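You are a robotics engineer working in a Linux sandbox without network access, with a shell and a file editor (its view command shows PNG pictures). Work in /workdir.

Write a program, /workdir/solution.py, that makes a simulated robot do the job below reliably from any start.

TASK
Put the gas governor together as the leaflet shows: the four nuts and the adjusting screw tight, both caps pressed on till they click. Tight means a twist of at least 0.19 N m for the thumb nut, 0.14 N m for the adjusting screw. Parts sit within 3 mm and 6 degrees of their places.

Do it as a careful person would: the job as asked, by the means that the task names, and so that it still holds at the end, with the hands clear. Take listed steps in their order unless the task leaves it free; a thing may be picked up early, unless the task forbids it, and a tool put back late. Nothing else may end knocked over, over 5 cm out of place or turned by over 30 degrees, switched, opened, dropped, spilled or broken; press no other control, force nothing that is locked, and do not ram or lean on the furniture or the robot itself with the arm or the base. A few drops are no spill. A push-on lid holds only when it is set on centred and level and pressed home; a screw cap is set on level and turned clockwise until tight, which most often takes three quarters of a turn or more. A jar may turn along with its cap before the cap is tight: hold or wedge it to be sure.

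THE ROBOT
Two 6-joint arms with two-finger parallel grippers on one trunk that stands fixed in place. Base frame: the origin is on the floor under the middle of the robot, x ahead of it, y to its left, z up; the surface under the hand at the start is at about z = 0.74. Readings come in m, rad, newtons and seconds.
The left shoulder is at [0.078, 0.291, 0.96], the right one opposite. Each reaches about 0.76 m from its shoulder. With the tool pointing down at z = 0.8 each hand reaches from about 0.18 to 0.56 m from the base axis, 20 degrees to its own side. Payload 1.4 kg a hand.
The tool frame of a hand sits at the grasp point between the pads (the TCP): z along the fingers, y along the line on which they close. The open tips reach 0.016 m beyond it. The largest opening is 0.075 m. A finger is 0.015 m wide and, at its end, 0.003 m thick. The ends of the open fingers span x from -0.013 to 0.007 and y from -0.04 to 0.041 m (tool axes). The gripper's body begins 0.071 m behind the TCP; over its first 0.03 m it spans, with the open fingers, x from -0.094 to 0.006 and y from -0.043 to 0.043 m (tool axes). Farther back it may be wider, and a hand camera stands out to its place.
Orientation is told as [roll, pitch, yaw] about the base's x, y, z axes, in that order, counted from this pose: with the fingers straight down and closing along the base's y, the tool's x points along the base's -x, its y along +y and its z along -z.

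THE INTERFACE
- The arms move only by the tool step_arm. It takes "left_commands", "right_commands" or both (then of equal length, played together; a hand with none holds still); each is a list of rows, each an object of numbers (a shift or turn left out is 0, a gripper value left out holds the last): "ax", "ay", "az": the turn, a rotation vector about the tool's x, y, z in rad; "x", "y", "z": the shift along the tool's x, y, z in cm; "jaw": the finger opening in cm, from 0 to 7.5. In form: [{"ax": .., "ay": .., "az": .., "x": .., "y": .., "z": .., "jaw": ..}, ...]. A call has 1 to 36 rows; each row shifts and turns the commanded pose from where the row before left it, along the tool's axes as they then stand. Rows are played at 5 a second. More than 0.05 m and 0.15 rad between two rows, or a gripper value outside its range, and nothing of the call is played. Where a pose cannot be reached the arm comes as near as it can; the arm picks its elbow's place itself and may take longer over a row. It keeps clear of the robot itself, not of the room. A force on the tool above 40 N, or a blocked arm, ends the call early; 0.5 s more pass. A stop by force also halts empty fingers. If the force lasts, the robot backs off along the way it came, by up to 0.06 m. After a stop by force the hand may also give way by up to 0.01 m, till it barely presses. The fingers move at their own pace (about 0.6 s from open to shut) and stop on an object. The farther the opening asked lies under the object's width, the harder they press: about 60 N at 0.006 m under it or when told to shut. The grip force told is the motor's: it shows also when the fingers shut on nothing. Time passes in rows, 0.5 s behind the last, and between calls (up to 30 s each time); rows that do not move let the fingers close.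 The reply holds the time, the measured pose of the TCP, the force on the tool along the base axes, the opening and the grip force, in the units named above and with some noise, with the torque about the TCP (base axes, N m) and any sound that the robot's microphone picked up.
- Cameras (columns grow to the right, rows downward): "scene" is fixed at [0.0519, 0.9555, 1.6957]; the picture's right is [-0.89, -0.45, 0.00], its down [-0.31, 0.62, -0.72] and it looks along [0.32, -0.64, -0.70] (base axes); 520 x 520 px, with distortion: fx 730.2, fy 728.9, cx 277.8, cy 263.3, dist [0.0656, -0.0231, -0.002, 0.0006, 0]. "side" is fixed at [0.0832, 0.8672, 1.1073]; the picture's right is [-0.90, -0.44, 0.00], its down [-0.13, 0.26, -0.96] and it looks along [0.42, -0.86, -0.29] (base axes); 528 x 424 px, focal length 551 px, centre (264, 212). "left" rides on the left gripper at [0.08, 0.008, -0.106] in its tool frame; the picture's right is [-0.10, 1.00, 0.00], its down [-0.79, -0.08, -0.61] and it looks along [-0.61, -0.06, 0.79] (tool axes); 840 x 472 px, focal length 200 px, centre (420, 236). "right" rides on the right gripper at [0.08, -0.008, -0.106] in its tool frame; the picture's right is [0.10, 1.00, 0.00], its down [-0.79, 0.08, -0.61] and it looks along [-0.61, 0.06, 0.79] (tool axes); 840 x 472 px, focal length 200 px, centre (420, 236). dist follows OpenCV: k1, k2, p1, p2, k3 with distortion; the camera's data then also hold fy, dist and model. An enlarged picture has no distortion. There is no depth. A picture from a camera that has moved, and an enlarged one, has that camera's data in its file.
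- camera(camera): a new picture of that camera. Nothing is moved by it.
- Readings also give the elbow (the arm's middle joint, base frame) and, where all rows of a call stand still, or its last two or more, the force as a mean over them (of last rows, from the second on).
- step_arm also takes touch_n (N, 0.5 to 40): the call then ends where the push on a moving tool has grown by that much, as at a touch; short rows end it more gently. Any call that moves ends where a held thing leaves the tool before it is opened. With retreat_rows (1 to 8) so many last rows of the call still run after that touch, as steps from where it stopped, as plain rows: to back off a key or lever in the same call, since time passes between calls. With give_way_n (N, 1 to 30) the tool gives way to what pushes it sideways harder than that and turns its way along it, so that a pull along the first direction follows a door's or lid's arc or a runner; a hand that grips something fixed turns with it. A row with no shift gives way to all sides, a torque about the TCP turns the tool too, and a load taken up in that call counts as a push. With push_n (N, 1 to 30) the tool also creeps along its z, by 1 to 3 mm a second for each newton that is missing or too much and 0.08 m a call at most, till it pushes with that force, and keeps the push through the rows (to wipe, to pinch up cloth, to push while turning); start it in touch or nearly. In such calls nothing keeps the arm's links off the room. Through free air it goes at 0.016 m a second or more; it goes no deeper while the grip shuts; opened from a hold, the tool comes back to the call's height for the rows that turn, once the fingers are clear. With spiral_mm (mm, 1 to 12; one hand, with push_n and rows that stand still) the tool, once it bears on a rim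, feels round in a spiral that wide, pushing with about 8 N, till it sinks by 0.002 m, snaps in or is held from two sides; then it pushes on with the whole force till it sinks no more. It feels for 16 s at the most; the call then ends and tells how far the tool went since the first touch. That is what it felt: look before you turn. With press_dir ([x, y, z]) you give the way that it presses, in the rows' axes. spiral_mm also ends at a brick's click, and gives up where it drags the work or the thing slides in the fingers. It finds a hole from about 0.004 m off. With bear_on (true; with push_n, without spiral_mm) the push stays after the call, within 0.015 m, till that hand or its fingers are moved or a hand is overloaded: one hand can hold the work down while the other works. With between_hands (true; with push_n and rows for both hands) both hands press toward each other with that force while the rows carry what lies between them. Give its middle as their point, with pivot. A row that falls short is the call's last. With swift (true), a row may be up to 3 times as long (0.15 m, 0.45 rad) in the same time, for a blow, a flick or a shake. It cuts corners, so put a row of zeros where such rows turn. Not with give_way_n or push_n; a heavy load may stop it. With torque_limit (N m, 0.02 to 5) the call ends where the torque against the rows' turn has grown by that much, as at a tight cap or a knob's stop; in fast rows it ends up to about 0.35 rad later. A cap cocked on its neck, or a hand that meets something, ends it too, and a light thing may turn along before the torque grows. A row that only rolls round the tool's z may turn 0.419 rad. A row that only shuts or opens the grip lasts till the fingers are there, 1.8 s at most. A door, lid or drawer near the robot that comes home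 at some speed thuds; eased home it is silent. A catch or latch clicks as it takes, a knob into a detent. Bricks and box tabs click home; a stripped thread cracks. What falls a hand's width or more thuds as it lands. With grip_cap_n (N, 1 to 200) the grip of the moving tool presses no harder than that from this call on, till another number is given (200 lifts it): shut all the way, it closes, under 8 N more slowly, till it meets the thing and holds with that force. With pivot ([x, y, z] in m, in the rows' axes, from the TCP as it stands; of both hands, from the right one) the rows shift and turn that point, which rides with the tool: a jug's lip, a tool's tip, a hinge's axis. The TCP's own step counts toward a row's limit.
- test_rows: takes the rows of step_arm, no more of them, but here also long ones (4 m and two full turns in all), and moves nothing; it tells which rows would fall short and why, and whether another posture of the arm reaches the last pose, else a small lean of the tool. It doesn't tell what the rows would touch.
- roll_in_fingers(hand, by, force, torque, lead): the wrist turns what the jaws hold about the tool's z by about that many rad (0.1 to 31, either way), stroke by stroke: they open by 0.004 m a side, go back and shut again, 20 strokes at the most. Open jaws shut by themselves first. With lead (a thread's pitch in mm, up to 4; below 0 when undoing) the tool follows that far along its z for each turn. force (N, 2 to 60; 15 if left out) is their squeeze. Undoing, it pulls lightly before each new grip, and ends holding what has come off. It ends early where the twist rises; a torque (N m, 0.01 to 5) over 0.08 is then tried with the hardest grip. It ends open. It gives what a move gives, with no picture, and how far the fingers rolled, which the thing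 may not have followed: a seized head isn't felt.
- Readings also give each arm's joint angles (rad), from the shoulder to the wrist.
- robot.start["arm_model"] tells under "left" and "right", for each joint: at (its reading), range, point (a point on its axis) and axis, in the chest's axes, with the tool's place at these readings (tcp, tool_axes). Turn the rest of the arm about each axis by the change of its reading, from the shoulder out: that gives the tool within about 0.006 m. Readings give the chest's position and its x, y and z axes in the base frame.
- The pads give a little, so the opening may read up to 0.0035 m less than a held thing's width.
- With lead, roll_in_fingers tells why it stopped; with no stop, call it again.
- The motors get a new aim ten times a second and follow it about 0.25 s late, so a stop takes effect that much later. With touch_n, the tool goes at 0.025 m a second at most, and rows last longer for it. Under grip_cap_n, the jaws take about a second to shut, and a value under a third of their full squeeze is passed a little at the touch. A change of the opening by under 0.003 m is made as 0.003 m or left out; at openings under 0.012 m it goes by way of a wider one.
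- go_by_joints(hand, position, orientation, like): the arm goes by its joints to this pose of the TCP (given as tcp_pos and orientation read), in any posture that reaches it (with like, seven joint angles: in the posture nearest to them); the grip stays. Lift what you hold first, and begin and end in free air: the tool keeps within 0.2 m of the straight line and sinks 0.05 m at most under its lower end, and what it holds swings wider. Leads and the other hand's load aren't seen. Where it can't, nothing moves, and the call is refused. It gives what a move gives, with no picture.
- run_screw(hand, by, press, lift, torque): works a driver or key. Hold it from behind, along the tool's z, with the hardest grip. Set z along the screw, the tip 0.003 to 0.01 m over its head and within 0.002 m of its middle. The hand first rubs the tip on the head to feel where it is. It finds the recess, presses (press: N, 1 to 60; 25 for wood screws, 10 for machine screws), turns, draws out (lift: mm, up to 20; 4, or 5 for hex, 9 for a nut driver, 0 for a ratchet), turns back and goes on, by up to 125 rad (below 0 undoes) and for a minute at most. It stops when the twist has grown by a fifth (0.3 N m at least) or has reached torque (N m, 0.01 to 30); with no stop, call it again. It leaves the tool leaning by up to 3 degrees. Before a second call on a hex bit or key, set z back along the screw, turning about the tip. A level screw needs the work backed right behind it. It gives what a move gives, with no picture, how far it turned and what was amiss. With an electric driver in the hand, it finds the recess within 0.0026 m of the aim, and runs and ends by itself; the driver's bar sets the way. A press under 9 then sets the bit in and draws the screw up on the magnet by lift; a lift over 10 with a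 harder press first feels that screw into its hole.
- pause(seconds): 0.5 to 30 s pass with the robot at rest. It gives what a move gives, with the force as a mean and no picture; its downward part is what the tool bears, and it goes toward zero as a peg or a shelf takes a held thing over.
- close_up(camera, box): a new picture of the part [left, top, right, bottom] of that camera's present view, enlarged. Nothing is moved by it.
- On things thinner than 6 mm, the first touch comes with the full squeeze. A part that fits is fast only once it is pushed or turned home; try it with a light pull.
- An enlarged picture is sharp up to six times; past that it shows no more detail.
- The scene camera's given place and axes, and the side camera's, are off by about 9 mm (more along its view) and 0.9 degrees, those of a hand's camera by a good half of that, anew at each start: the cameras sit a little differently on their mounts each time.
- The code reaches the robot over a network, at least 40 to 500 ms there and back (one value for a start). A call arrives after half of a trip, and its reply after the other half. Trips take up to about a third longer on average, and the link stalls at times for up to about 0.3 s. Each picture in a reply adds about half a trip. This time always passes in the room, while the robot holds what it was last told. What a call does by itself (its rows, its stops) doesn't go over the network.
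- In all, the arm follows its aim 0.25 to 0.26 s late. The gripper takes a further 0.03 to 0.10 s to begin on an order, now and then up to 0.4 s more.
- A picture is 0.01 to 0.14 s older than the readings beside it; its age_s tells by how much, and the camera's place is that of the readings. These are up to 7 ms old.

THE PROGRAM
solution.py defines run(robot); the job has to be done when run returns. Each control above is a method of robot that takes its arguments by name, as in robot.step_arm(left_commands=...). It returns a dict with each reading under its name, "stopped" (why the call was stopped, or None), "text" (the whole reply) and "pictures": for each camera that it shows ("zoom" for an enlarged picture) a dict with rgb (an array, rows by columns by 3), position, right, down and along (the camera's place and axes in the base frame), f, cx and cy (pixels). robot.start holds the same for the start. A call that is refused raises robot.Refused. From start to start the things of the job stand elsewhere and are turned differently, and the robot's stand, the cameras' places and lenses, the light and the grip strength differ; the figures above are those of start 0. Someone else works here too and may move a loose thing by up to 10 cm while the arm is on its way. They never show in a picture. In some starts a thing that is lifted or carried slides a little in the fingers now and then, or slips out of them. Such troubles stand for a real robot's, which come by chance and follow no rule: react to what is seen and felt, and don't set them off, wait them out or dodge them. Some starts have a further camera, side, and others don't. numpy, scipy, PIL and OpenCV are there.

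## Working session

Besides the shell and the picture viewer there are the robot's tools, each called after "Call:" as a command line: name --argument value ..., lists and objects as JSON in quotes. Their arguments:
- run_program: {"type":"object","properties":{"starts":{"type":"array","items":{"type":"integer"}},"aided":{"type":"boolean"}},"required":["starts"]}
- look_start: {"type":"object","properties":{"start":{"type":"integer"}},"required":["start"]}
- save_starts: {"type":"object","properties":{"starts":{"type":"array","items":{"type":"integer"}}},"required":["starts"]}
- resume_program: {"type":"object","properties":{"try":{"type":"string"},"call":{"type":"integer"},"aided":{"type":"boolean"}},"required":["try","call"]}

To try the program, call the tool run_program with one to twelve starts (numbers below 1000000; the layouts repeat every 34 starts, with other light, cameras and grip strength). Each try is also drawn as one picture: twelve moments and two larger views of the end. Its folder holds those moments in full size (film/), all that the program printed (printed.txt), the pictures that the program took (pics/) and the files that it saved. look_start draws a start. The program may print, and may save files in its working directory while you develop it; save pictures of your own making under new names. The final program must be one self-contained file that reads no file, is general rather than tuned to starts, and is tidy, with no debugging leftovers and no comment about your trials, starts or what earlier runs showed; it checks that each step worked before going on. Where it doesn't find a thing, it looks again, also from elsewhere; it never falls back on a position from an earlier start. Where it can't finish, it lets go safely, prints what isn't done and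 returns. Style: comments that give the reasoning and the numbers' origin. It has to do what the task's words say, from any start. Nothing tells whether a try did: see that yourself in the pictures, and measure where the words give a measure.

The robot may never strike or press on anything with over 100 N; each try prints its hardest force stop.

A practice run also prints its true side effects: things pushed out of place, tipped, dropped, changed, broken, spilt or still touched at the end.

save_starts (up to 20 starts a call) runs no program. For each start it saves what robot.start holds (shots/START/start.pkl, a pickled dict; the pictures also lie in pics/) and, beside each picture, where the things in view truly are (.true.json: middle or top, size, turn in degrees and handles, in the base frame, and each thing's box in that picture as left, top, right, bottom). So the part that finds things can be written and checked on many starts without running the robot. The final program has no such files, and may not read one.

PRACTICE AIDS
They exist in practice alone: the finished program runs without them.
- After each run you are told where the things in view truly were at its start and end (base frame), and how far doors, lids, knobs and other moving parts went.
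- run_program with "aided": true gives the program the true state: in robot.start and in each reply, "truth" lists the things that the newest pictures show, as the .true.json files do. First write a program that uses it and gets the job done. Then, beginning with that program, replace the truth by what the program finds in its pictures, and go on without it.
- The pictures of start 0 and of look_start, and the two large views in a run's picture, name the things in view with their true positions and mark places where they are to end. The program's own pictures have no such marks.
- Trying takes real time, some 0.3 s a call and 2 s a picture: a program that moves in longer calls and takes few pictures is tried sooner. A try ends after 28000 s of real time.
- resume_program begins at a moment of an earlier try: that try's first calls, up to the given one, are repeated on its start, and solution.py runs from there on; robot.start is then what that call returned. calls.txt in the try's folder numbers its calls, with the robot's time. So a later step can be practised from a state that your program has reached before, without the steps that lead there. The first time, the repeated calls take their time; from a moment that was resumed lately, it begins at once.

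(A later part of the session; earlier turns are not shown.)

```bash
cd /workdir; cat src/10_geometry.py src/20_shapes.py src/30_fitting.py
```

```text
import math
from contextlib import contextmanager

import cv2
import numpy as np
from scipy import ndimage
from scipy.optimize import least_squares

# Lengths are in mm and angles in rad throughout; the robot's m and cm are converted in Arm.
TABLE = 740.0  # height of the bench, from the task
UP = np.array([0.0, 0.0, 1.0])


class Trouble(Exception):
    """A step did not work out."""


# ---------------------------------------------------------------- rigid motions

def rotation(vector):
    return cv2.Rodrigues(np.asarray(vector, float))[0]


def rotvec(matrix):
    """Rotation vector of a matrix; OpenCV's own rounds small turns off to zero."""
    axis = 0.5 * np.array([matrix[2, 1] - matrix[1, 2], matrix[0, 2] - matrix[2, 0], matrix[1, 0] - matrix[0, 1]])
    sine, cosine = np.linalg.norm(axis), 0.5 * (np.trace(matrix) - 1)
    if cosine < -0.9:
        return cv2.Rodrigues(np.ascontiguousarray(matrix))[0].ravel()
    return axis * (math.atan2(sine, cosine) / sine if sine > 1e-9 else 1.0)


def about_z(angle):
    return rotation([0, 0, angle])


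def unit(v):
    v = np.asarray(v, float)
    return v / (np.linalg.norm(v, axis=-1, keepdims=True) + 1e-12)


def turn_onto(a, b):
    """The shortest turn that takes the direction a to b."""
    axis = np.cross(a, b)
    return rotation(unit(axis) * math.atan2(np.linalg.norm(axis), np.dot(a, b)))


def wrap(angle, period=2 * math.pi):
    return (angle + period / 2) % period - period / 2


def orthonormal(matrix):
    u, _, v = np.linalg.svd(np.array(matrix, float))
    return u @ v


class Pose:
    """A frame: axes R (columns) and origin t. `a @ b` chains frames or maps points."""

    def __init__(self, t=(0, 0, 0), R=None):
        self.t = np.array(t, float)
        self.R = np.eye(3) if R is None else np.array(R, float)

    def __matmul__(self, other):
        if isinstance(other, Pose):
            return Pose(self.R @ other.t + self.t, self.R @ other.R)
        return np.asarray(other, float) @ self.R.T + self.t

    def inv(self):
        return Pose(-self.R.T @ self.t, self.R.T)

    def moved(self, shift):
        return Pose(self.t + shift, self.R)

    def raised(self, height):
        return self.moved(UP * height)

    @property
    def yaw(self):
        return math.atan2(self.R[1, 0] - self.R[0, 1], self.R[0, 0] + self.R[1, 1])

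    @property
    def azimuth(self):
        """The way that its z leans."""
        return math.atan2(self.R[1, 2], self.R[0, 2])

    @property
    def lean(self):
        return math.acos(np.clip(self.R[2, 2], -1, 1))


def standing(xy, yaw=0.0):
    return Pose([xy[0], xy[1], TABLE], about_z(yaw))


def pointing_down(heading, tilt=0.0):
    """Tool axes with the camera looking along `heading`, the fingers leaning that way by `tilt`."""
    return about_z(heading) @ rotation([0, -tilt, 0]) @ np.diag([-1.0, 1.0, -1.0])


def heading_of(tool):
    return math.atan2(-tool.R[0, 1], tool.R[1, 1])


# ---------------------------------------------------------------- shapes
# All sizes were measured in enlarged pictures of the parts. A part's frame has its origin in the
# middle of its foot and z up its axis, the way it stands on the bench and sits in the governor.

SKIN = 0.2  # solids are shrunk by this much, so that an edge is not hidden by its own faces


class Shape:
    """Edges that show in pictures, and the solid that hides what lies behind it."""

    def __init__(self, radius, height, symmetry=0.0):
        self.radius, self.height, self.symmetry = radius, height, symmetry  # symmetry 0: round
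        self.edges, self.walls, self.solids = [], [], []
        self.posts = []  # upright cylinders (x, y, radius, top) that together wrap it

    @property
    def size(self):
        """Radius of the ball round its middle that holds it."""
        return math.hypot(self.radius, self.height / 2)

    @property
    def yaw_doubt(self):
        return 0.1 if self.symmetry else 1e-4

    def yaws(self, turn, step=0.05, lean=0.0):
        """The turns about the vertical that are worth trying, up to `turn` either way."""
        return np.arange(-turn, turn + step / 2, step) if self.symmetry or math.sin(lean) > 0.7 else [0.0]

    def doubts(self, pose, shift, lean):
        """Sigmas along its own axes when it is at rest: its height is known better than its place, and
        it turns only about the vertical."""
        up = abs(pose.R[2])
        return np.r_[shift * (1 - 0.6 * up), lean + 0.15 * up[:2], self.yaw_doubt]

    def leaning(self, lean):
        """Its pose with its axis leaning toward +x, its middle over the origin and its lowest point at z = 0."""
        lowest = min(0, *(z * math.cos(lean) - r * math.sin(lean) for _, _, r, z in self.posts))
        return Pose([-self.height / 2 * math.sin(lean), 0, -lowest], rotation([0, lean, 0]))

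    def line(self, a, b, spacing=3.0):
        a, b = np.array(a, float), np.array(b, float)
        n = max(2, round(np.linalg.norm(b - a) / spacing))
        along = 0.06 + 0.88 * (np.arange(n) + 0.5) / n
        self.edges.append(np.c_[a + along[:, None] * (b - a), np.tile(unit(b - a), (n, 1))])
        return self

    def polygon(self, corners, z, spacing=3.0):
        for a, b in zip(corners, np.roll(corners, -1, 0)):
            self.line([*a, z], [*b, z], spacing)
        return self

    def ring(self, r, z, at=(0, 0)):
        n = int(np.clip(4 * r, 12, 56))
        a = (np.arange(n) + 0.5) * 2 * np.pi / n
        c, s = np.cos(a), np.sin(a)
        self.edges.append(np.c_[at[0] + r * c, at[1] + r * s, np.full(n, z), -s, c, 0 * a])
        return self

    def turned(self, profile, bore=0.0, at=(0, 0), no_edge=()):
        """A round solid from its (radius, height) corners, bottom to top, with a bore through it."""
        radii, heights = np.array(profile, float).T
        for i, (r, z) in enumerate(profile):
            self.posts.append((*at, r, z))
            if i not in no_edge:
                self.ring(r, z, at)
            if i and r == radii[i - 1] and z - heights[i - 1] > 3:
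                self.walls.append((*at, r, heights[i - 1], z))
        if bore and 'bore' not in no_edge:
            self.ring(bore, heights[-1], at)
        steps = heights + 1e-4 * np.arange(len(heights))

        def solid(x, y, z):
            r = np.hypot(x - at[0], y - at[1])
            return (r < np.interp(z + SKIN, steps, radii, 0, 0) - SKIN) & (r > (bore + SKIN if bore else -1))
        self.solids.append(solid)
        return self

    def plate(self, half, thickness, hole=0.0, hollow=lambda r, z: False):
        """A square with 6 mm cut off its corners, and holes for the studs."""
        cut = half - 6
        corners = [(half, cut), (cut, half), (-cut, half), (-half, cut),
                   (-half, -cut), (-cut, -half), (cut, -half), (half, -cut)]
        self.polygon(corners, thickness)
        self.posts += [(x * k, y * k, half - 39 * k + 1, thickness) for x, y in STUDS for k in (0.5, 1)]
        self.posts.append((0, 0, half, thickness))
        if thickness > 3:
            self.polygon(corners, 0, 8.0)
        if thickness > 20:
            for corner in corners:
                self.line([*corner, 0], [*corner, thickness], 6.0)
        for stud in STUDS if hole else []:
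            self.ring(hole, thickness, stud)
        self.solids.append(lambda x, y, z: (np.maximum(abs(x), abs(y)) < half - SKIN)
                           & (abs(x) + abs(y) < half + cut - SKIN) & (z > 0) & (z < thickness - SKIN)
                           & np.logical_not(hollow(np.hypot(x, y), z)))
        return self

    def plus(self, other, offset):
        """This shape with another one fixed to it."""
        dx, dy, dz = offset
        both = Shape(self.radius, max(self.height, dz + other.height), self.symmetry)
        both.edges = self.edges + [e + [dx, dy, dz, 0, 0, 0] for e in other.edges]
        both.walls = self.walls + [(x + dx, y + dy, r, a + dz, b + dz) for x, y, r, a, b in other.walls]
        both.posts = self.posts + [(x + dx, y + dy, r, top + dz) for x, y, r, top in other.posts]
        both.solids = self.solids + [lambda x, y, z: other.contains(np.stack([x - dx, y - dy, z - dz], -1))]
        return both

    def squashed(self, along, factor):
        """This shape, made narrower in one direction."""
        narrow = np.eye(3) + (factor - 1) * np.outer(along, along)
        thin = Shape(self.radius, self.height, self.symmetry)
        thin.edges = [np.c_[e[:, :3] @ narrow, unit(e[:, 3:] @ narrow)] for e in self.edges]
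        thin.solids = [lambda x, y, z: self.contains(np.stack([x, y, z], -1) @ np.linalg.inv(narrow))]
        return thin

    def contains(self, points):
        near = ((np.hypot(points[..., 0], points[..., 1]) < self.radius + 1)
                & (points[..., 2] > -1) & (points[..., 2] < self.height + 1))
        inside = np.zeros(near.shape, bool)
        x, y, z = points[near].T
        inside[near] = np.any([solid(x, y, z) for solid in self.solids], 0)
        return inside

    def blocks(self):
        """Points whose convex hull wraps it."""
        return [np.vstack(self.edges)[:, :3]]

    def outline(self, eye):
        """Points and directions of all edges, with the cylinders' flanks as seen from `eye`."""
        flanks = Shape(0, 0)
        for x, y, r, z0, z1 in self.walls:
            dx, dy = eye[0] - x, eye[1] - y
            half = math.acos(min(1.0, r / (math.hypot(dx, dy) + 1e-9)))
            for a in math.atan2(dy, dx) + np.array([half, -half]):
                foot = x + r * math.cos(a), y + r * math.sin(a)
                flanks.line([*foot, z0], [*foot, z1], 2.2)
        rows = np.vstack(self.edges + flanks.edges)
        return rows[:, :3], rows[:, 3:]


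STUDS = [(39.0, 39.0), (-39.0, 39.0), (-39.0, -39.0), (39.0, -39.0)]
STUD_TOP = 70.0
NIPPLE = (64.0, 0.0)  # the test point, on the port along the body's +x
NIPPLE_TOP = 54.0


def body_shape():
    body = Shape(78, STUD_TOP, 2 * math.pi)
    body.plate(50, 46, hollow=lambda r, z: ((r < 33) & (z > 38 - SKIN)) | ((r < 19 + SKIN) & (z > 12)))
    recess = [(33 * math.cos(a), 33 * math.sin(a)) for a in np.arange(16) * math.pi / 8]
    body.polygon(recess, 46, 4.0).polygon(recess, 38, 4.0).ring(18.9, 38)
    for stud in STUDS:
        body.turned([(3, 46), (3, 68), (1.7, STUD_TOP)], at=stud, no_edge=(0, 1))
    hexagon = [(21 * math.cos(a), 20 + 21 * math.sin(a)) for a in np.arange(6) * math.pi / 3]
    for side in (1, -1):
        body.posts.append((56 * side, 0, 27, 38))
        for a, b in zip(hexagon, np.roll(hexagon, 1, 0)):
            body.line([50 * side, *a], [73.9 * side, *a], 4.0).line([73.9 * side, *a], [73.9 * side, *b], 4.0)
    body.solids.append(lambda x, y, z: (abs(x) > 49) & (abs(x) < 73.9 - SKIN) & (abs(z - 20) < 18.2 - SKIN)
                       & (0.866 * abs(y) + 0.5 * abs(z - 20) < 18.2 - SKIN))
    return body.turned([(6.5, 38), (6.5, 42), (3.9, 42), (3.9, 52.5), (2.9, NIPPLE_TOP)], at=NIPPLE,
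                       no_edge=(0, 1, 2, 3))


SHAPES = {
    'body': body_shape(),
    'filter ring': Shape(18.4, 33).turned([(18.4, 1.4), (18.4, 31.5), (18.05, 33)], bore=15.35,
                                          no_edge=(1, 'bore')).ring(14.05, 32.1),
    'valve spindle': Shape(13.5, 44).turned([(11.6, 0), (13.45, 1.9), (13.45, 5.8), (6.2, 5.8), (6.2, 33.8),
                                             (3.95, 33.8), (3.95, 41.4), (2.5, 44)]),
    'diaphragm': Shape(66, 19.5, math.pi / 2).plate(49.5, 2, hole=3.6).turned(
        [(13.4, 2), (13.4, 14), (7.9, 14), (7.9, 17.8), (6.45, 19.5)]),
    'spring': Shape(12, 38).turned([(11.55, 1.7), (11.55, 36.3)], bore=8.5),
    'spring button': Shape(13, 15).turned([(8, 0), (8, 5), (13, 5), (13, 13), (11.5, 15)], no_edge=(0, 1)),
    'cover': Shape(67, 71, math.pi / 2).plate(50, 6, hole=3.3, hollow=lambda r, z: r < 15).turned(
        [(34.8, 6), (17.85, 20.7), (17.85, 70.5)], bore=14.3),
    'thumb nut': Shape(12.6, 13).turned([(6.5, 0), (6.5, 3), (11.6, 3), (12.6, 4.3), (12.6, 11.5), (12.1, 12.25),
                                         (11.75, 13)], bore=4.1, no_edge=(1, 2, 4)).ring(3.28, 12),
    'adjusting screw': Shape(14.4, 25).turned([(13, 0), (14.4, 1.4), (14.4, 10.9), (12.6, 10.9), (12.6, 23),
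                                               (12.15, 23.9), (11, 25)], no_edge=(3, 4)),
    'dust cap': Shape(21.6, 27).turned([(21.55, 0), (21.55, 25.4), (20, 27)]),
    'test point cap': Shape(7.5, 18).turned([(7.5, 0.3), (7.5, 16), (6, 18)]),
}


class Gripper:
    """The hand in the tool frame: two triangular plates, straight on the camera's side, and their slide."""

    TIP = 16.0
    THICKNESS = [0, 27, 61, 70], [2.7, 7.6, 20.6, 23]  # of a finger, by the height over its tip
    BACK = [0, 21, 46, 58, 66], [6.5, 22.4, 46.4, 64, 94]  # how far it reaches along -x there
    size, height = 86.0, -100.0  # a ball of this radius, half that far up, holds all that the camera sees of it

    def __init__(self, opening):
        self.half = opening / 2

    def outline(self):
        drawn = Shape(45, 0)
        for side in (1, -1):
            outer = [(6, 2.64, 15), (5.74, 7.61, -11.5), (7.1, 20.6, -45)]
            inner = [(5, 0.19, 16), (-6.45, 0.17, 16), (-22.4, 0.18, -5), (-46.4, 2.15, -30)]
            apex = [(5.5, 1.0, 15.6), (5.5, 2.0, 15.6)]
            for chain, spacing in ((outer, 2.0), (inner, 2.5), (apex, 0.25)):
                points = [(x, side * (self.half + y), z) for x, y, z in chain]
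                    drawn.line(a, b, spacing)
        return drawn

    def contains(self, points, margin=0.6):
        x, out, up = points[..., 0], abs(points[..., 1]) - self.half, self.TIP - points[..., 2]
        finger = ((up > -margin) & (out > 0.4 - margin) & (out < np.interp(up, *self.THICKNESS) + margin)
                  & (x < 6.3 + margin) & (x > -np.interp(up, *self.BACK) - margin))
        return finger | (up > 69 - margin) & (out < max(23, 45 - self.half) + margin) & (x < 8 + margin)

    def hull(self):
        """Points on the fingers, the slide, the wrist and the camera with its rod."""
        points = []
        for up in (0, 5, 10, 16, 23, 31, 40, 49, 58, 66):
            back, thickness = np.interp(up, *self.BACK), np.interp(up, *self.THICKNESS)
            points += [(x, side * (self.half + out), self.TIP - up) for side in (1, -1) for out in (0, thickness)
                       for x in np.linspace(-back, 6, int(back / 12) + 3)]
        points += [(x, y, -68) for x in np.linspace(-94, 8, 8) for y in np.linspace(-48, 48, 7)]
        points += [(-44 + 50 * math.cos(a), 50 * math.sin(a), z) for a in np.arange(8) * math.pi / 4
                   for z in (-110, -170)]
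        points += [(x, y, -112 + z) for x, z in ((20, 10), (45, 10), (65, 0), (76, 16), (87, 23), (98, 12), (109, 0))
                   for y in (-26, -9, 9, 26)]
        return np.array(points, float)

    def blocks(self):
        """The convex pieces that hide the view from the hand's camera: each finger, and all behind them."""
        points = self.hull()
        fingers = points[points[:, 2] > -60]
        slide = [(x, y, z) for x, z in ((8, -52), (-100, -48), (-100, -150), (8, -130)) for y in (-62, 62)]
        return fingers[fingers[:, 1] > 0], fingers[fingers[:, 1] < 0], np.array(slide, float)

# ---------------------------------------------------------------- fitting shapes to pictures

def camera_of(picture):
    return Pose(1000 * np.array(picture['position']), orthonormal([picture[k] for k in ('right', 'down', 'along')]).T)


class View:
    """A picture, with the camera's frame (x right, y down, z ahead) as well as it is known."""

    def __init__(self, picture, camera, blockers=()):
        self.rgb, self.camera, self.blockers = picture['rgb'], camera, list(blockers)
        self.f = picture['f']
        self.centre = np.array([picture['cx'], picture['cy']]) - 0.5
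        self.size = np.array(self.rgb.shape[1::-1])
        self._smooth = None

    @property
    def smooth(self):
        """Lightly smoothed, with dark tones lifted, so that black parts show against black fingers."""
        if self._smooth is None:
            blurred = cv2.GaussianBlur(self.rgb.astype(np.float32), (0, 0), 0.9)
            self._smooth = 255 * ((blurred + 8) / 263) ** np.float32(0.7)
        return self._smooth

    @property
    def tones(self):
        """Per pixel, as logarithms that exposure leaves alone: green excess, red over blue, and brightness."""
        r, g, b = np.log(cv2.GaussianBlur(self.rgb.astype(np.float32), (0, 0), 0.7) + 6).transpose(2, 0, 1)
        return np.dstack([g - (r + b) / 2, (r - b) / 2, (r + g + b) / 3])

    def project(self, points):
        seen = self.camera.inv() @ points
        return seen[..., :2] / np.maximum(seen[..., 2:], 1.0) * self.f + self.centre

    def covered(self, *clouds):
        """The pixels that the convex hulls of these sets of points cover."""
        mask = np.zeros(self.rgb.shape[:2], np.uint8)
        for points in clouds:
            cv2.fillConvexPoly(mask, cv2.convexHull(np.round(self.project(points)).astype(np.int32)), 1)
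        return mask > 0

    def within(self, pixels, border=3):
        return np.all((pixels > border) & (pixels < self.size - 1 - border), -1)

    def scale(self, point):
        """Pixels per mm at a point."""
        return self.f / max((self.camera.inv() @ point)[2], 1.0)

    def unhidden(self, points, solids):
        """Walks along each line of sight where it passes a solid, to see if that is in the way."""
        rays = self.camera.t - points
        length = np.linalg.norm(rays, axis=1)[:, None]
        rays = rays / length
        clear = np.ones(len(points), bool)
        for solid, pose in solids:
            centre = pose @ [0, 0, solid.height / 2]
            size = solid.size
            passing = ((centre - points) * rays).sum(1)[:, None]
            near = clear & (np.linalg.norm(points + passing * rays - centre, axis=1) < size)
            steps = np.c_[np.tile(np.arange(0.7, 8, 0.6), (near.sum(), 1)),
                          np.clip(passing[near] + np.arange(-size, size, 1.6), 0.7, length[near])]
            path = points[near, None] + rays[near, None] * steps[..., None]
            clear[near] = ~solid.contains(pose.inv() @ path).any(1)
        return clear

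    def visible_edges(self, shape, pose, others=()):
        points, directions = shape.outline(pose.inv() @ self.camera.t)
        solids = ([(shape, pose)] if shape.solids else []) + list(others) + self.blockers
        keep = self.unhidden(pose @ points, solids)
        return points[keep], directions[keep]

    def edge_pixels(self, pose, points, directions):
        """The pixels of edge points, and the edges' normals there."""
        pixels = self.project(pose @ points)
        along = unit(self.project(pose @ (points + 0.05 * directions)) - pixels)
        return pixels, along[:, ::-1] * [1, -1]

    def crossings(self, pixels, normals, reach):
        """Where the colour steps along each normal (px), and how surely each step is an edge (0 to 1)."""
        s = np.arange(-reach - 1, reach + 1.01, 0.5)
        line = pixels[:, None] + normals[:, None] * s[:, None]
        profile = 0
        for aside in (-2, -1, 0, 1, 2):
            spots = (line + aside * (normals[:, ::-1] * [1, -1])[:, None]).astype(np.float32)
            profile = profile + cv2.remap(self.smooth, spots[..., 0], spots[..., 1], cv2.INTER_CUBIC,
                                          borderMode=cv2.BORDER_REPLICATE) / 5
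        slope = np.linalg.norm(profile[:, 2:] - profile[:, :-2], axis=2)
        before, here, after = slope[:, :-2], slope[:, 1:-1], slope[:, 2:]
        offsets = s[2:-2] + 0.25 * np.clip((before - after) / np.minimum(before - 2 * here + after, -1e-6), -1, 1)
        # The mat's grain gives slopes of up to 4 grey levels a pixel, real edges 8 and more.
        return offsets, np.where((here >= before) & (here >= after), here ** 2 / (here ** 2 + 6.0 ** 2), 0)


class Fit:
    def __init__(self, pose, support, shown, spread=None):
        self.pose = pose
        self.support = support  # how much of the outline that should show was found, 0 to 1
        self.shown = shown  # number of edge points that should show
        self.spread = spread  # covariance of the pose: shifts and turns along its own axes


def edge_field(view, centre, half, shrink):
    """Edge directions round a pixel as doubled-angle vectors, so that a dot product compares them."""
    n = int(half / shrink)
    to_picture = np.array([[shrink, 0, centre[0] - n * shrink], [0, shrink, centre[1] - n * shrink]], float)
    source = view.smooth if shrink < 1.3 else cv2.GaussianBlur(view.smooth, (0, 0), 0.45 * shrink)
    patch = cv2.warpAffine(source, to_picture, (2 * n + 1, 2 * n + 1), borderMode=cv2.BORDER_REPLICATE,
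                           flags=cv2.INTER_LINEAR | cv2.WARP_INVERSE_MAP)
    gx, gy = cv2.Sobel(patch, -1, 1, 0) / 8, cv2.Sobel(patch, -1, 0, 1) / 8
    energy = (gx * gx + gy * gy).sum(2) + (7.0 + 1.5 * shrink) ** 2
    field = np.dstack([(gx * gx - gy * gy).sum(2) / energy, (2 * gx * gy).sum(2) / energy])
    return cv2.GaussianBlur(field.astype(np.float32), (0, 0), 0.7), n


def search(view, shape, pose, reach, others=(), yaws=(0.0,), ranges=(1.0,), keep=1):
    """Slides the outline over the picture, by up to `reach` mm, turned by `yaws` and moved along the
    line of sight by the factors `ranges`. Returns the best few poses."""
    middle = pose @ [0, 0, shape.height / 2]
    scale, centre = view.scale(middle), view.project(middle)
    shrink = max(1.0, scale * max(shape.radius, reach / 2, 18) / 45)
    slide = int(reach * scale / shrink) + 1
    field, n = edge_field(view, centre, 1.9 * shape.size * scale / min(ranges) + (slide + 2) * shrink, shrink)
    planes = np.ascontiguousarray(field.transpose(2, 0, 1))
    windows = np.lib.stride_tricks.sliding_window_view(planes, (2 * slide + 1,) * 2, (1, 2))
    found = []
    for yaw in yaws:
        turned = Pose(middle, about_z(yaw)) @ pose.moved(-middle)
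        points, directions = view.visible_edges(shape, turned, others)
        stride = len(points) // 160 + 1
        for factor in ranges if len(points) > 10 else ():
            trial = turned.moved((middle - view.camera.t) * (factor - 1))
            pixels, normals = view.edge_pixels(trial, points[::stride], directions[::stride])
            cells = np.clip(np.round((pixels - centre) / shrink).astype(int) + n - slide, 0, 2 * (n - slide))
            score = np.zeros((2 * slide + 1,) * 2, np.float32)
            for (u, v), (a, b) in zip(cells, normals):
                score += windows[0, v, u] * np.float32(a * a - b * b) + windows[1, v, u] * np.float32(2 * a * b)
            v, u = np.unravel_index(score.argmax(), score.shape)
            shift = view.camera.R @ np.array([u - slide, v - slide, 0]) * shrink * factor / scale
            found.append((score[v, u] / len(cells), trial.moved(shift)))
    return [pose for _, pose in sorted(found, key=lambda item: -item[0])[:keep]]


def refine(view, shape, pose, sigmas, others=(), prior=None, reach=2.0):
    """Pulls the outline onto the picture's edges within `reach` mm. `sigmas` tell how far the pose may
    be from `prior`: shifts and turns along its own axes, about the shape's middle."""
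    middle = Pose([0, 0, shape.height / 2])
    prior = (prior or pose) @ middle
    stiffness = np.diag(1 / np.square(sigmas))
    scale = view.scale(pose @ middle.t)
    fine = max(0.6, 0.12 * scale)  # px: the meshes' facets stray about 0.1 mm from true circles
    start = max(reach * scale, 3.0)
    for span, widths in ((start, [start / 2, start / 3, start / 5]), (4 * fine, [2 * fine, 1.4 * fine, fine, fine])):
        points, directions = view.visible_edges(shape, pose, others)
        pixels, normals = view.edge_pixels(pose, points, directions)
        keep = view.within(pixels)
        if keep.sum() < 12:
            return Fit(pose, 0.0, 0)
        points, pixels, normals = points[keep], pixels[keep], normals[keep]
        offsets, sureness = view.crossings(pixels, normals, span)
        rows = np.arange(len(points))
        for width in np.maximum(widths, fine):
            def across(p):
                return ((view.project(p @ points) - pixels) * normals).sum(1)

            def nudged(d):
                return pose @ middle @ Pose(d[:3], rotation(d[3:])) @ middle.inv()
            now = across(pose)
            misses = offsets - now[:, None]
            pull = sureness * np.exp(-0.5 * (misses / width) ** 2)
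            best = pull.argmax(1)
            miss, pull = misses[rows, best], pull[rows, best]
            # Neighbouring points err alike, hence a doubt of 1.5 widths for each of them.
            weight = pull / (1.5 * width) ** 2
            slopes = np.array([(across(nudged(d)) - now) / 1e-4 for d in 1e-4 * np.eye(6)]).T
            astray = (pose @ middle).inv() @ prior
            information = slopes.T @ (slopes * weight[:, None]) + stiffness
            step = np.linalg.solve(information, slopes.T @ (weight * miss)
                                   + stiffness @ np.r_[astray.t, rotvec(astray.R)])
            pose = nudged(step)
    return Fit(pose, float(pull.mean()), len(points), np.linalg.inv(information))


def locate(view, shape, pose, reach, sigmas, others=(), yaws=(0.0,), ranges=(1.0,), keep=2, level=False):
    """The best fit of a shape that is expected near `pose`, and at about that height if `level`."""
    fits = [Fit(pose, 0.0, 0)]
    for start in search(view, shape, pose, reach, others, yaws, ranges, keep):
        sight = start.t - view.camera.t
        prior = start.moved(sight * (pose.t[2] - start.t[2]) / sight[2]) if level else start
        fits.append(refine(view, shape, start, sigmas, others, prior, max(1.2, shape.radius / 25)))
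    return max(fits, key=lambda fit: fit.support)
```

```bash
cd /workdir; cat src/40_arm.py src/50_bench.py
```

```text
# ---------------------------------------------------------------- the arms
# Link lengths and joint ranges are those of robot.start['arm_model']. The angles used here are the
# same for both arms: bearing, shoulder, elbow, wrist pitch, wrist yaw and roll.

SHOULDER = (20.0, 960.0)  # out from the arm's upright axis, and height
UPPER_ARM, FOREARM, FOREARM_RISE, WRIST = 264.0, 252.2, 0.2402, 74.0
HAND = np.array([44.0, 0.0, 166.3])  # from the wrist's centre to the TCP, in the tool frame
LOWEST = np.array([-1.6, -1.536, FOREARM_RISE + 0.3, -1.536, -1.536, -2.059])
HIGHEST = np.array([1.6, 2.059, 3.054, 1.536, 1.536, 2.059])
BEND = 0.55  # with the elbow straighter than this, a mm of reach takes so much angle that the arm hunts
USUAL = np.array([0.0, 0.5, 1.6, 1.0, 0.0, 0.0])


def forward(angles, base):
    bearing, shoulder, elbow, pitch, yaw, roll = angles
    slope, hang = shoulder + elbow - math.pi / 2 - FOREARM_RISE, shoulder + elbow + pitch - math.pi
    out = SHOULDER[0] + UPPER_ARM * math.sin(shoulder) + FOREARM * math.cos(slope) - WRIST * math.sin(hang)
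    z = SHOULDER[1] + UPPER_ARM * math.cos(shoulder) - FOREARM * math.sin(slope) - WRIST * math.cos(hang)
    axes = about_z(bearing) @ rotation([0, hang, 0]) @ rotation([yaw, 0, 0]) @ pointing_down(roll)
    return Pose(axes @ HAND + [base[0] + out * math.cos(bearing), base[1] + out * math.sin(bearing), z], axes)


def inverse(pose, base):
    """The angles for a pose. Beyond reach the elbow comes out overstretched, below its range."""
    x, y, z = pose.t - pose.R @ HAND - [*base, 0]
    bearing = math.atan2(y, x)
    axes = about_z(-bearing) @ pose.R
    hang = math.atan2(-axes[0, 2], -axes[2, 2])
    out, up = math.hypot(x, y) + WRIST * math.sin(hang) - SHOULDER[0], z + WRIST * math.cos(hang) - SHOULDER[1]
    cosine = (out ** 2 + up ** 2 - UPPER_ARM ** 2 - FOREARM ** 2) / (2 * UPPER_ARM * FOREARM)
    bend = math.acos(max(cosine, -1)) if cosine < 1 else 1 - cosine
    shoulder = math.atan2(out, up) - math.atan2(FOREARM * math.sin(bend), UPPER_ARM + FOREARM * math.cos(bend))
    elbow = bend + FOREARM_RISE
    return np.array([bearing, shoulder, elbow, hang + math.pi - shoulder - elbow,
                     math.asin(np.clip(axes[1, 2], -1, 1)), math.atan2(-axes[1, 0], axes[1, 1])])


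class Link:
    """The robot and its latest reply."""

    def __init__(self, robot):
        self.robot, self.reply, self.rested = robot, robot.start, True
        self.heard = ''  # the sounds since this was last cleared

    def call(self, control, **arguments):
        try:
            self.reply = getattr(self.robot, control)(**arguments)
        except self.robot.Refused as refusal:
            raise Trouble(f'a move was refused ({refusal})') from refusal
        self.rested = control == 'pause'
        self.heard += ''.join(line for line in self.reply['text'].splitlines() if line.startswith('heard'))
        return self.reply

    def rest(self):
        """Pictures are a little older than the readings, so the two agree only once the arms are still."""
        if not self.rested:
            self.call('pause', seconds=0.5)


class Arm:
    """One arm. `read` is the tool's frame by the motors, `pose` the same with what the camera has
    taught about their error. All moves are given in the corrected terms."""

    # The error has an offset and a gain for each joint, a shift, and a turn of the camera about the
    # TCP. These are their likely sizes: the task tells of 2 to 6 degrees, most of it in the wrist.
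    DOUBT = np.r_[0.012, 0.015, 0.015, 0.05, 0.04, 0.07, [0.012] * 6, [12.0] * 3, [0.007] * 3]

    def __init__(self, link, name):
        self.link, self.name = link, name
        self.side = 1 if name == 'left' else -1
        self.base = np.array([60.0, 300.0 * self.side])
        picture = link.robot.start['pictures'][name]
        self.mount = self.read.inv() @ camera_of(picture)
        self.lens = {key: picture[key] for key in ('f', 'cx', 'cy')}
        self.error = np.zeros(len(self.DOUBT))
        self.grasp = None  # how the fingers hold a thing, if they do

    # readings

    def reading(self, key):
        return np.array(self.link.reply[f'{self.name}_{key}'])

    @property
    def read(self):
        roll, pitch, yaw = self.reading('orientation')
        turn = about_z(yaw) @ rotation([0, pitch, 0]) @ rotation([roll, 0, 0])
        return Pose(1000 * self.reading('tcp_pos'), turn @ pointing_down(0))

    @property
    def opening(self):
        return 1000 * float(self.reading('opening'))

    @property
    def pose(self):
        return self.corrected(self.read, self.error)

    @property
    def held(self):
        return self.grasp and self.grasp.thing

    # kinematics

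    def corrected(self, read, error):
        angles = inverse(read, self.base)
        true = forward(angles + error[:6] + error[6:12] * (angles - USUAL), self.base)
        return (true @ forward(angles, self.base).inv() @ read).moved(error[12:15])

    def camera(self, read, error):
        return self.corrected(read, error) @ Pose(R=rotation(error[15:])) @ self.mount

    def angles(self, pose):
        """What the motors read when the tool truly has this pose."""
        true = inverse(pose.moved(-self.error[12:15]), self.base)
        return USUAL + (true - USUAL - self.error[:6]) / (1 + self.error[6:12])

    def as_read(self, pose):
        return forward(self.angles(pose), self.base)

    def margin(self, pose):
        """How far (rad) the joints stay from their limits; negative if the pose is out of reach."""
        angles = self.angles(pose)
        return min((angles - LOWEST).min(), (HIGHEST - angles).min())

    def bend(self, pose):
        return self.angles(pose)[2] - FOREARM_RISE

    def bearing(self, point):
        return math.atan2(point[1] - self.base[1], point[0] - self.base[0])

    def distance(self, point):
        return math.hypot(point[0] - self.base[0], point[1] - self.base[1])

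    def drawn_in(self, pose):
        """The pose, brought as much nearer to the arm's base as it takes to reach it."""
        inward = 4 * unit([*(self.base - pose.t[:2]), 0])
        while self.distance(pose.t) > 280:
            angles = self.angles(pose)
            if angles[2] > LOWEST[2] + 0.04 and angles[3] < HIGHEST[3] - 0.035:
                break
            pose = pose.moved(inward)
        return pose

    # moves

    def play(self, steps, opening=None, origin=None, **options):
        """Runs through readings in turn, a row for each; a number among them is an opening for the jaws.
        Rows add to the last command, so starting from the present reading makes up for any lag. Where
        the hand is held fast that would build up force, and the last command is given as `origin`."""
        rows, last = [], origin or self.read
        for step in steps:
            if isinstance(step, Pose):
                change, last = last.inv() @ step, step
                rows.append(dict(zip(('x', 'y', 'z', 'ax', 'ay', 'az'),
                                     map(float, [*change.t / 10, *rotvec(change.R)]))))
            else:
                rows.append({'jaw': float(step) / 10})
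        if opening is not None:
            rows[0]['jaw'] = float(np.clip(opening, 0, 75)) / 10
        for first in range(0, len(rows), 36):
            reply = self.link.call('step_arm', **{f'{self.name}_commands': rows[first:first + 36]}, **options)
            if reply['stopped']:
                break
        return reply

    def line(self, pose, stride=30.0, **options):
        """Moves straight to a pose by at most `stride` mm a row. The tool turns as it would if the
        joints went evenly, which takes the roll the way round that its range allows."""
        start, first, last = self.read, inverse(self.read, self.base), self.angles(pose)
        shift = forward(last, self.base).t - start.t
        # The three pitch joints turn the tool by their sum; a row may turn 0.15 rad.
        change = last - first
        turn = abs(change[0]) + math.hypot(change[1:4].sum(), change[4]) + abs(change[5])
        n = max(1, math.ceil(max(np.linalg.norm(shift), max(turn, abs(change[2])) * 30 / 0.14) / stride))
        return self.play([Pose(start.t + shift * k / n, forward(first + change * k / n, self.base).R)
                          for k in range(1, n + 1)], **options)

    def settle(self, pose, within=0.5, **options):
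        """The soft joints stop short by some mm, so the rest of the way is asked for again."""
        for _ in range(4):
            reply = self.line(pose, **options)
            miss = self.pose.inv() @ pose
            if reply['stopped'] or np.linalg.norm(miss.t) < within and np.linalg.norm(rotvec(miss.R)) < within / 60:
                break
        return reply

    def jaws(self, opening, **options):
        return self.play([opening], **options)

    # pictures

    def look(self, point=None, span=None):
        """A picture from the hand's camera: all of it, or enlarged to show `span` mm round a point."""
        self.link.rest()
        camera = self.camera(self.read, self.error)
        if point is None:
            picture = self.link.robot.camera(camera=self.name)['pictures'][self.name]
        else:
            seen = camera.inv() @ point
            depth = max(seen[2], 30.0)
            middle = np.array([self.lens['cx'], self.lens['cy']])
            zoom = np.clip(middle[1] * depth / (self.lens['f'] * span), 1.1, 6.0)
            half = np.floor(middle / zoom)
            centre = np.round(np.clip(seen[:2] / depth * self.lens['f'] + middle, half, 2 * middle - half))
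            box = [int(v) for v in (*(centre - half), *(centre + half))]
            picture = self.link.robot.close_up(camera=self.name, box=box)['pictures']['zoom']
        load = [(self.held.shape, self.pose @ self.grasp.grip)] if self.grasp else []
        return View(picture, camera, [(Gripper(self.opening), self.pose)] + load)

    def aimed(self, place, target, twist=0.0):
        """The tool's pose with its camera at `place` and a free view of `target`. The fingers begin 31
        degrees off the tool's z, so the tool leans until the target is at most 22 degrees off it."""
        sight = unit(target - place)
        bearing = self.bearing(place)
        axes = pointing_down(bearing + np.clip(wrap(math.atan2(sight[1], sight[0]) + twist - bearing), -1.7, 1.7))
        axes = rotation(unit(np.cross(-UP, sight)) * max(0.0, math.acos(-sight[2]) - 0.38)) @ axes
        return Pose(place - axes @ self.mount.t, axes)

    def calibrate_mount(self):
        """The camera sits some 5 mm off its given place. The outline of the fingers tells where."""
        for opening in (50, 65, 35):
            self.jaws(opening)
            view = self.look(self.pose @ [0, 0, -5], 45)
            view.blockers = []
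            fit = locate(view, Gripper(self.opening).outline(), self.pose, 16, [6, 6, 6, 0.01, 0.002, 0.01],
                         ranges=np.arange(0.91, 1.1, 0.015), keep=3)
            if fit.support > 0.6:
                self.mount = fit.pose.inv() @ view.camera
                return
        raise Trouble(f'the {self.name} camera does not show its fingers')

    def calibrate(self, sightings, landmark, fixed):
        """Fits the error to sightings (reading, pose in the camera's frame) of a thing that stands level
        on the bench. Its place is fitted too unless it is `fixed`, and is returned."""
        def place(x):
            return landmark if fixed else standing(landmark.t[:2] + 100 * x[-3:-1], landmark.yaw + x[-1])

        def misses(x):
            # Whatever the joints' errors, the task puts the fingertips only some mm from their reading.
            usual = forward(USUAL, self.base)
            rows = [np.r_[x[:12], (self.corrected(usual, x[:-3] * self.DOUBT).t - usual.t) / 6, x[15:]]]
            for read, seen in sightings:
                miss = self.camera(read, x[:-3] * self.DOUBT).inv() @ place(x) @ seen.inv()
                rows.append(np.r_[miss.t / 0.9, rotvec(miss.R) / 0.003])  # the play of the joints
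            return np.concatenate(rows)
        x = least_squares(misses, np.r_[self.error / self.DOUBT, 0, 0, 0], method='lm', ftol=1e-3).x
        self.error = x[:-3] * self.DOUBT
        return place(x), abs(misses(x)[len(x):]).reshape(-1, 6).max(1)


# ---------------------------------------------------------------- what stands on the bench

# The leans (degrees) at which a part that has fallen may come to rest, other than upright. The ring
# and the spring are alike at both ends; the wide parts do not topple.
TOPPLED = {'filter ring': [90], 'valve spindle': [105], 'spring': [90], 'spring button': [90, 180],
           'thumb nut': [90, 180], 'adjusting screw': [98, 180], 'dust cap': [90, 180], 'test point cap': [90, 180]}


def allowance(pose):
    """A part that lies on its side loses a fifth of its outline in its own shadow."""
    return 1 + 0.25 * math.sin(pose.lean)


class Thing:
    def __init__(self, name, pose=None):
        self.name, self.shape, self.pose = name, SHAPES[name], pose
        self.leans = np.radians([0] + TOPPLED.get(name, []))
        self.steady = True  # there is no reason to think that it has toppled

    @property
    def toppled(self):
        return self.pose.lean > 1.0

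    def settled(self, pose):
        """How it comes to rest on the bench from a pose."""
        lean = min(self.leans, key=lambda lean: abs(lean - pose.lean))
        if not lean:
            return standing(pose.t, pose.yaw)
        return standing(pose @ [0, 0, self.shape.height / 2], pose.azimuth) @ self.shape.leaning(lean)

    @property
    def posts(self):
        posts = np.array(self.shape.posts, float)
        tops = self.pose @ posts[:, [0, 1, 3]] + np.outer(posts[:, 2], UP) * math.sin(self.pose.lean)
        return np.insert(tops, 2, posts[:, 2], 1)


def clearance(points, things):
    """The least room that points have beside or above things; negative where they are in one."""
    if not things:
        return 1000.0
    posts = np.vstack([thing.posts for thing in things])
    low, high = points.min(0), points.max(0)
    posts = posts[np.all(abs(posts[:, :2] - (low + high)[:2] / 2) < (high - low)[:2] / 2 + posts[:, 2:3] + 40, 1)]
    points = points[points[:, 2] < posts[:, 3].max(initial=0) + 40]
    beside = np.hypot(points[:, :1] - posts[:, 0], points[:, 1:2] - posts[:, 1]) - posts[:, 2]
    return np.maximum(beside, points[:, 2:] - posts[:, 3]).min(initial=40.0)


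def mat_tone(tones):
    """The mat's tone in a picture: it is the only green thing, with a green excess of 0.13 to 0.25."""
    green = (tones[..., 0] > 0.07) & (tones[..., 0] < 0.45) & (abs(tones[..., 1] + 0.03) < 0.25)
    return np.median(tones[green], 0) if green.any() else np.array([0.18, 0.0, 4.7])


def is_mat(tones, mat):
    """Grey things lack all of the mat's green excess, so the line is drawn half way. Shadows keep it."""
    off = tones - mat
    return (np.hypot(off[..., 0], 0.6 * off[..., 1]) < 0.45 * mat[0]) & (off[..., 2] > -1.0) & (off[..., 2] < 0.5)


def mat_round(view, shape, pose):
    """The share of mat in a band from 5 to 9 mm round a thing's outline."""
    outside = ~view.covered(pose @ shape.blocks()[0])
    distance = cv2.distanceTransform(outside.astype(np.uint8), cv2.DIST_L2, 3) / view.scale(pose.t)
    band, tones = abs(distance - 7) < 2, view.tones
    return (is_mat(tones, mat_tone(tones)) & band).sum() / max(band.sum(), 1)


class Plan:
    """The bench from above. Seen from several sides, only a thing's own footprint never shows mat."""

    CELL = 2.0
    POINTS = np.moveaxis(np.mgrid[41:900:CELL, -759:760:CELL, TABLE:TABLE + 1], 0, -1)[:, :, 0]

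    def __init__(self, views):
        seen, bare = np.zeros((2, *self.POINTS.shape[:2]))
        for view in views:
            pixels = view.project(self.POINTS).astype(np.float32)
            hand = view.covered(*[pose @ block for solid, pose in view.blockers for block in solid.blocks()])
            hand = cv2.dilate(hand.astype(np.uint8), np.ones((7, 7), np.uint8))
            offset = self.POINTS - view.camera.t
            steep = -offset[..., 2] / np.linalg.norm(offset, axis=2)
            shown = (view.within(pixels, 1) & (offset @ view.camera.R[:, 2] > 50) & (steep > 0.45)
                     & (cv2.remap(hand, pixels, None, cv2.INTER_NEAREST) == 0))
            tones = cv2.remap(view.tones, pixels, None, cv2.INTER_LINEAR)
            weight = shown * steep ** 5  # an error in the camera's angle tells most in a flat view
            seen += weight
            bare += weight * is_mat(tones, mat_tone(tones[shown]))
        labels, _ = ndimage.label(bare > 0.4 * seen)
        mat = labels == np.bincount(labels.ravel(), labels.ravel() > 0).argmax()
        self.covered = self.opened(~mat, 3)

    @classmethod
    def depth(cls, mask):
        """How far each cell lies inside the mask."""
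        return cls.CELL * cv2.distanceTransform(mask.astype(np.uint8), cv2.DIST_L2, cv2.DIST_MASK_PRECISE)

    @classmethod
    def opened(cls, mask, radius):
        """What a disc can sweep inside the mask."""
        return mask & (cls.depth(cls.depth(mask) <= radius) <= radius + cls.CELL)

    @classmethod
    def cells(cls, points):
        index = np.round((np.asarray(points)[..., :2] - cls.POINTS[0, 0, :2]) / cls.CELL).astype(int)
        return tuple(np.moveaxis(np.clip(index, 0, np.array(cls.POINTS.shape[:2]) - 1), -1, 0))

    @classmethod
    def under(cls, things, margin):
        mask = np.zeros(cls.POINTS.shape[:2], np.uint8)
        for x, y, radius, _ in (post for thing in things for post in thing.posts):
            cv2.circle(mask, tuple(int(i) for i in cls.cells([x, y]))[::-1], round((radius + margin) / cls.CELL), 1, -1)
        return mask > 0

    def islands(self, known, radius, least):
        """Middles of the covered patches, other than `known` things, that are too narrow for a disc of
        this radius, measure `least` mm2 or more, and have mat round most of their rim."""
        left = self.opened(self.covered & ~self.under(known, 7), 3)
        labels, _ = ndimage.label(self.opened(left & ~self.opened(left, radius), 3))
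        found = []
        for label, box in enumerate(ndimage.find_objects(labels), 1):
            box = tuple(slice(max(0, side.start - 4), side.stop + 4) for side in box)
            patch = labels[box] == label
            rim = ndimage.binary_dilation(patch, iterations=3) & ~ndimage.binary_dilation(patch)
            if patch.sum() * self.CELL ** 2 >= least and self.covered[box][rim].mean() < 0.35:
                found.append(self.POINTS[box][patch].mean(0))
        return found


class Bench:
    """The things that stand on the bench, and the room round them. One that has to be looked for has no pose."""

    def __init__(self):
        self.things = [Thing(name) for name in SHAPES for _ in range(4 if name == 'thumb nut' else 1)]
        self.body = self.things[0]  # mounted parts are added to its shape
        self.on_mat = self.unblocked = np.full(Plan.POINTS.shape[:2], -np.inf)

    def chart(self, plan, bases):
        """Notes how far each cell is from the mat's bounds, and from what stands on it: leaflet, bins, strays."""
        known = plan.under(self.others(), 7)
        labels, _ = ndimage.label(plan.covered & ~plan.opened(plan.covered & ~known, 25))
        mat = ~plan.covered | known | np.isin(labels, np.setdiff1d(labels[known], 0))

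        def hull(cells):
            corners = cv2.convexHull(np.array(cells, np.int32)[:, ::-1].copy())
            return cv2.fillConvexPoly(np.zeros(mat.shape, np.uint8), corners, 1) > 0
        # Between the bench's edge and the robot there is only air.
        air = hull(np.vstack([np.argwhere(mat), np.transpose(plan.cells(bases))])) & ~hull(np.argwhere(mat))
        blocked = plan.opened(~(mat | air), 6)
        self.on_mat = plan.depth(mat)
        self.unblocked = np.maximum(self.unblocked, plan.depth(~blocked) - plan.depth(blocked))  # furniture stays put

    def room(self, points):
        """The least room to the furniture. The bins are 120 mm high; the leaflet is higher but leans back."""
        return (self.unblocked[Plan.cells(points)] + 0.45 * np.maximum(points[:, 2] - TABLE - 130, 0)).min()

    def vacated(self, plan):
        """Things at whose places the plan shows bare mat; far from the camera, it may be 10 mm off."""
        return [thing for thing in self.others() if plan.covered[plan.under([thing], 10)].mean() < 0.05]

    def others(self, *things):
        return [thing for thing in self.things if thing.pose and thing not in things]

    def missing(self):
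        return [thing for thing in self.things if not thing.pose]

    def ceiling(self):
        """A height that clears all things by 16 mm."""
        return 16 + max((thing.pose.t[2] if thing.pose else TABLE) + thing.shape.height for thing in self.things)
```

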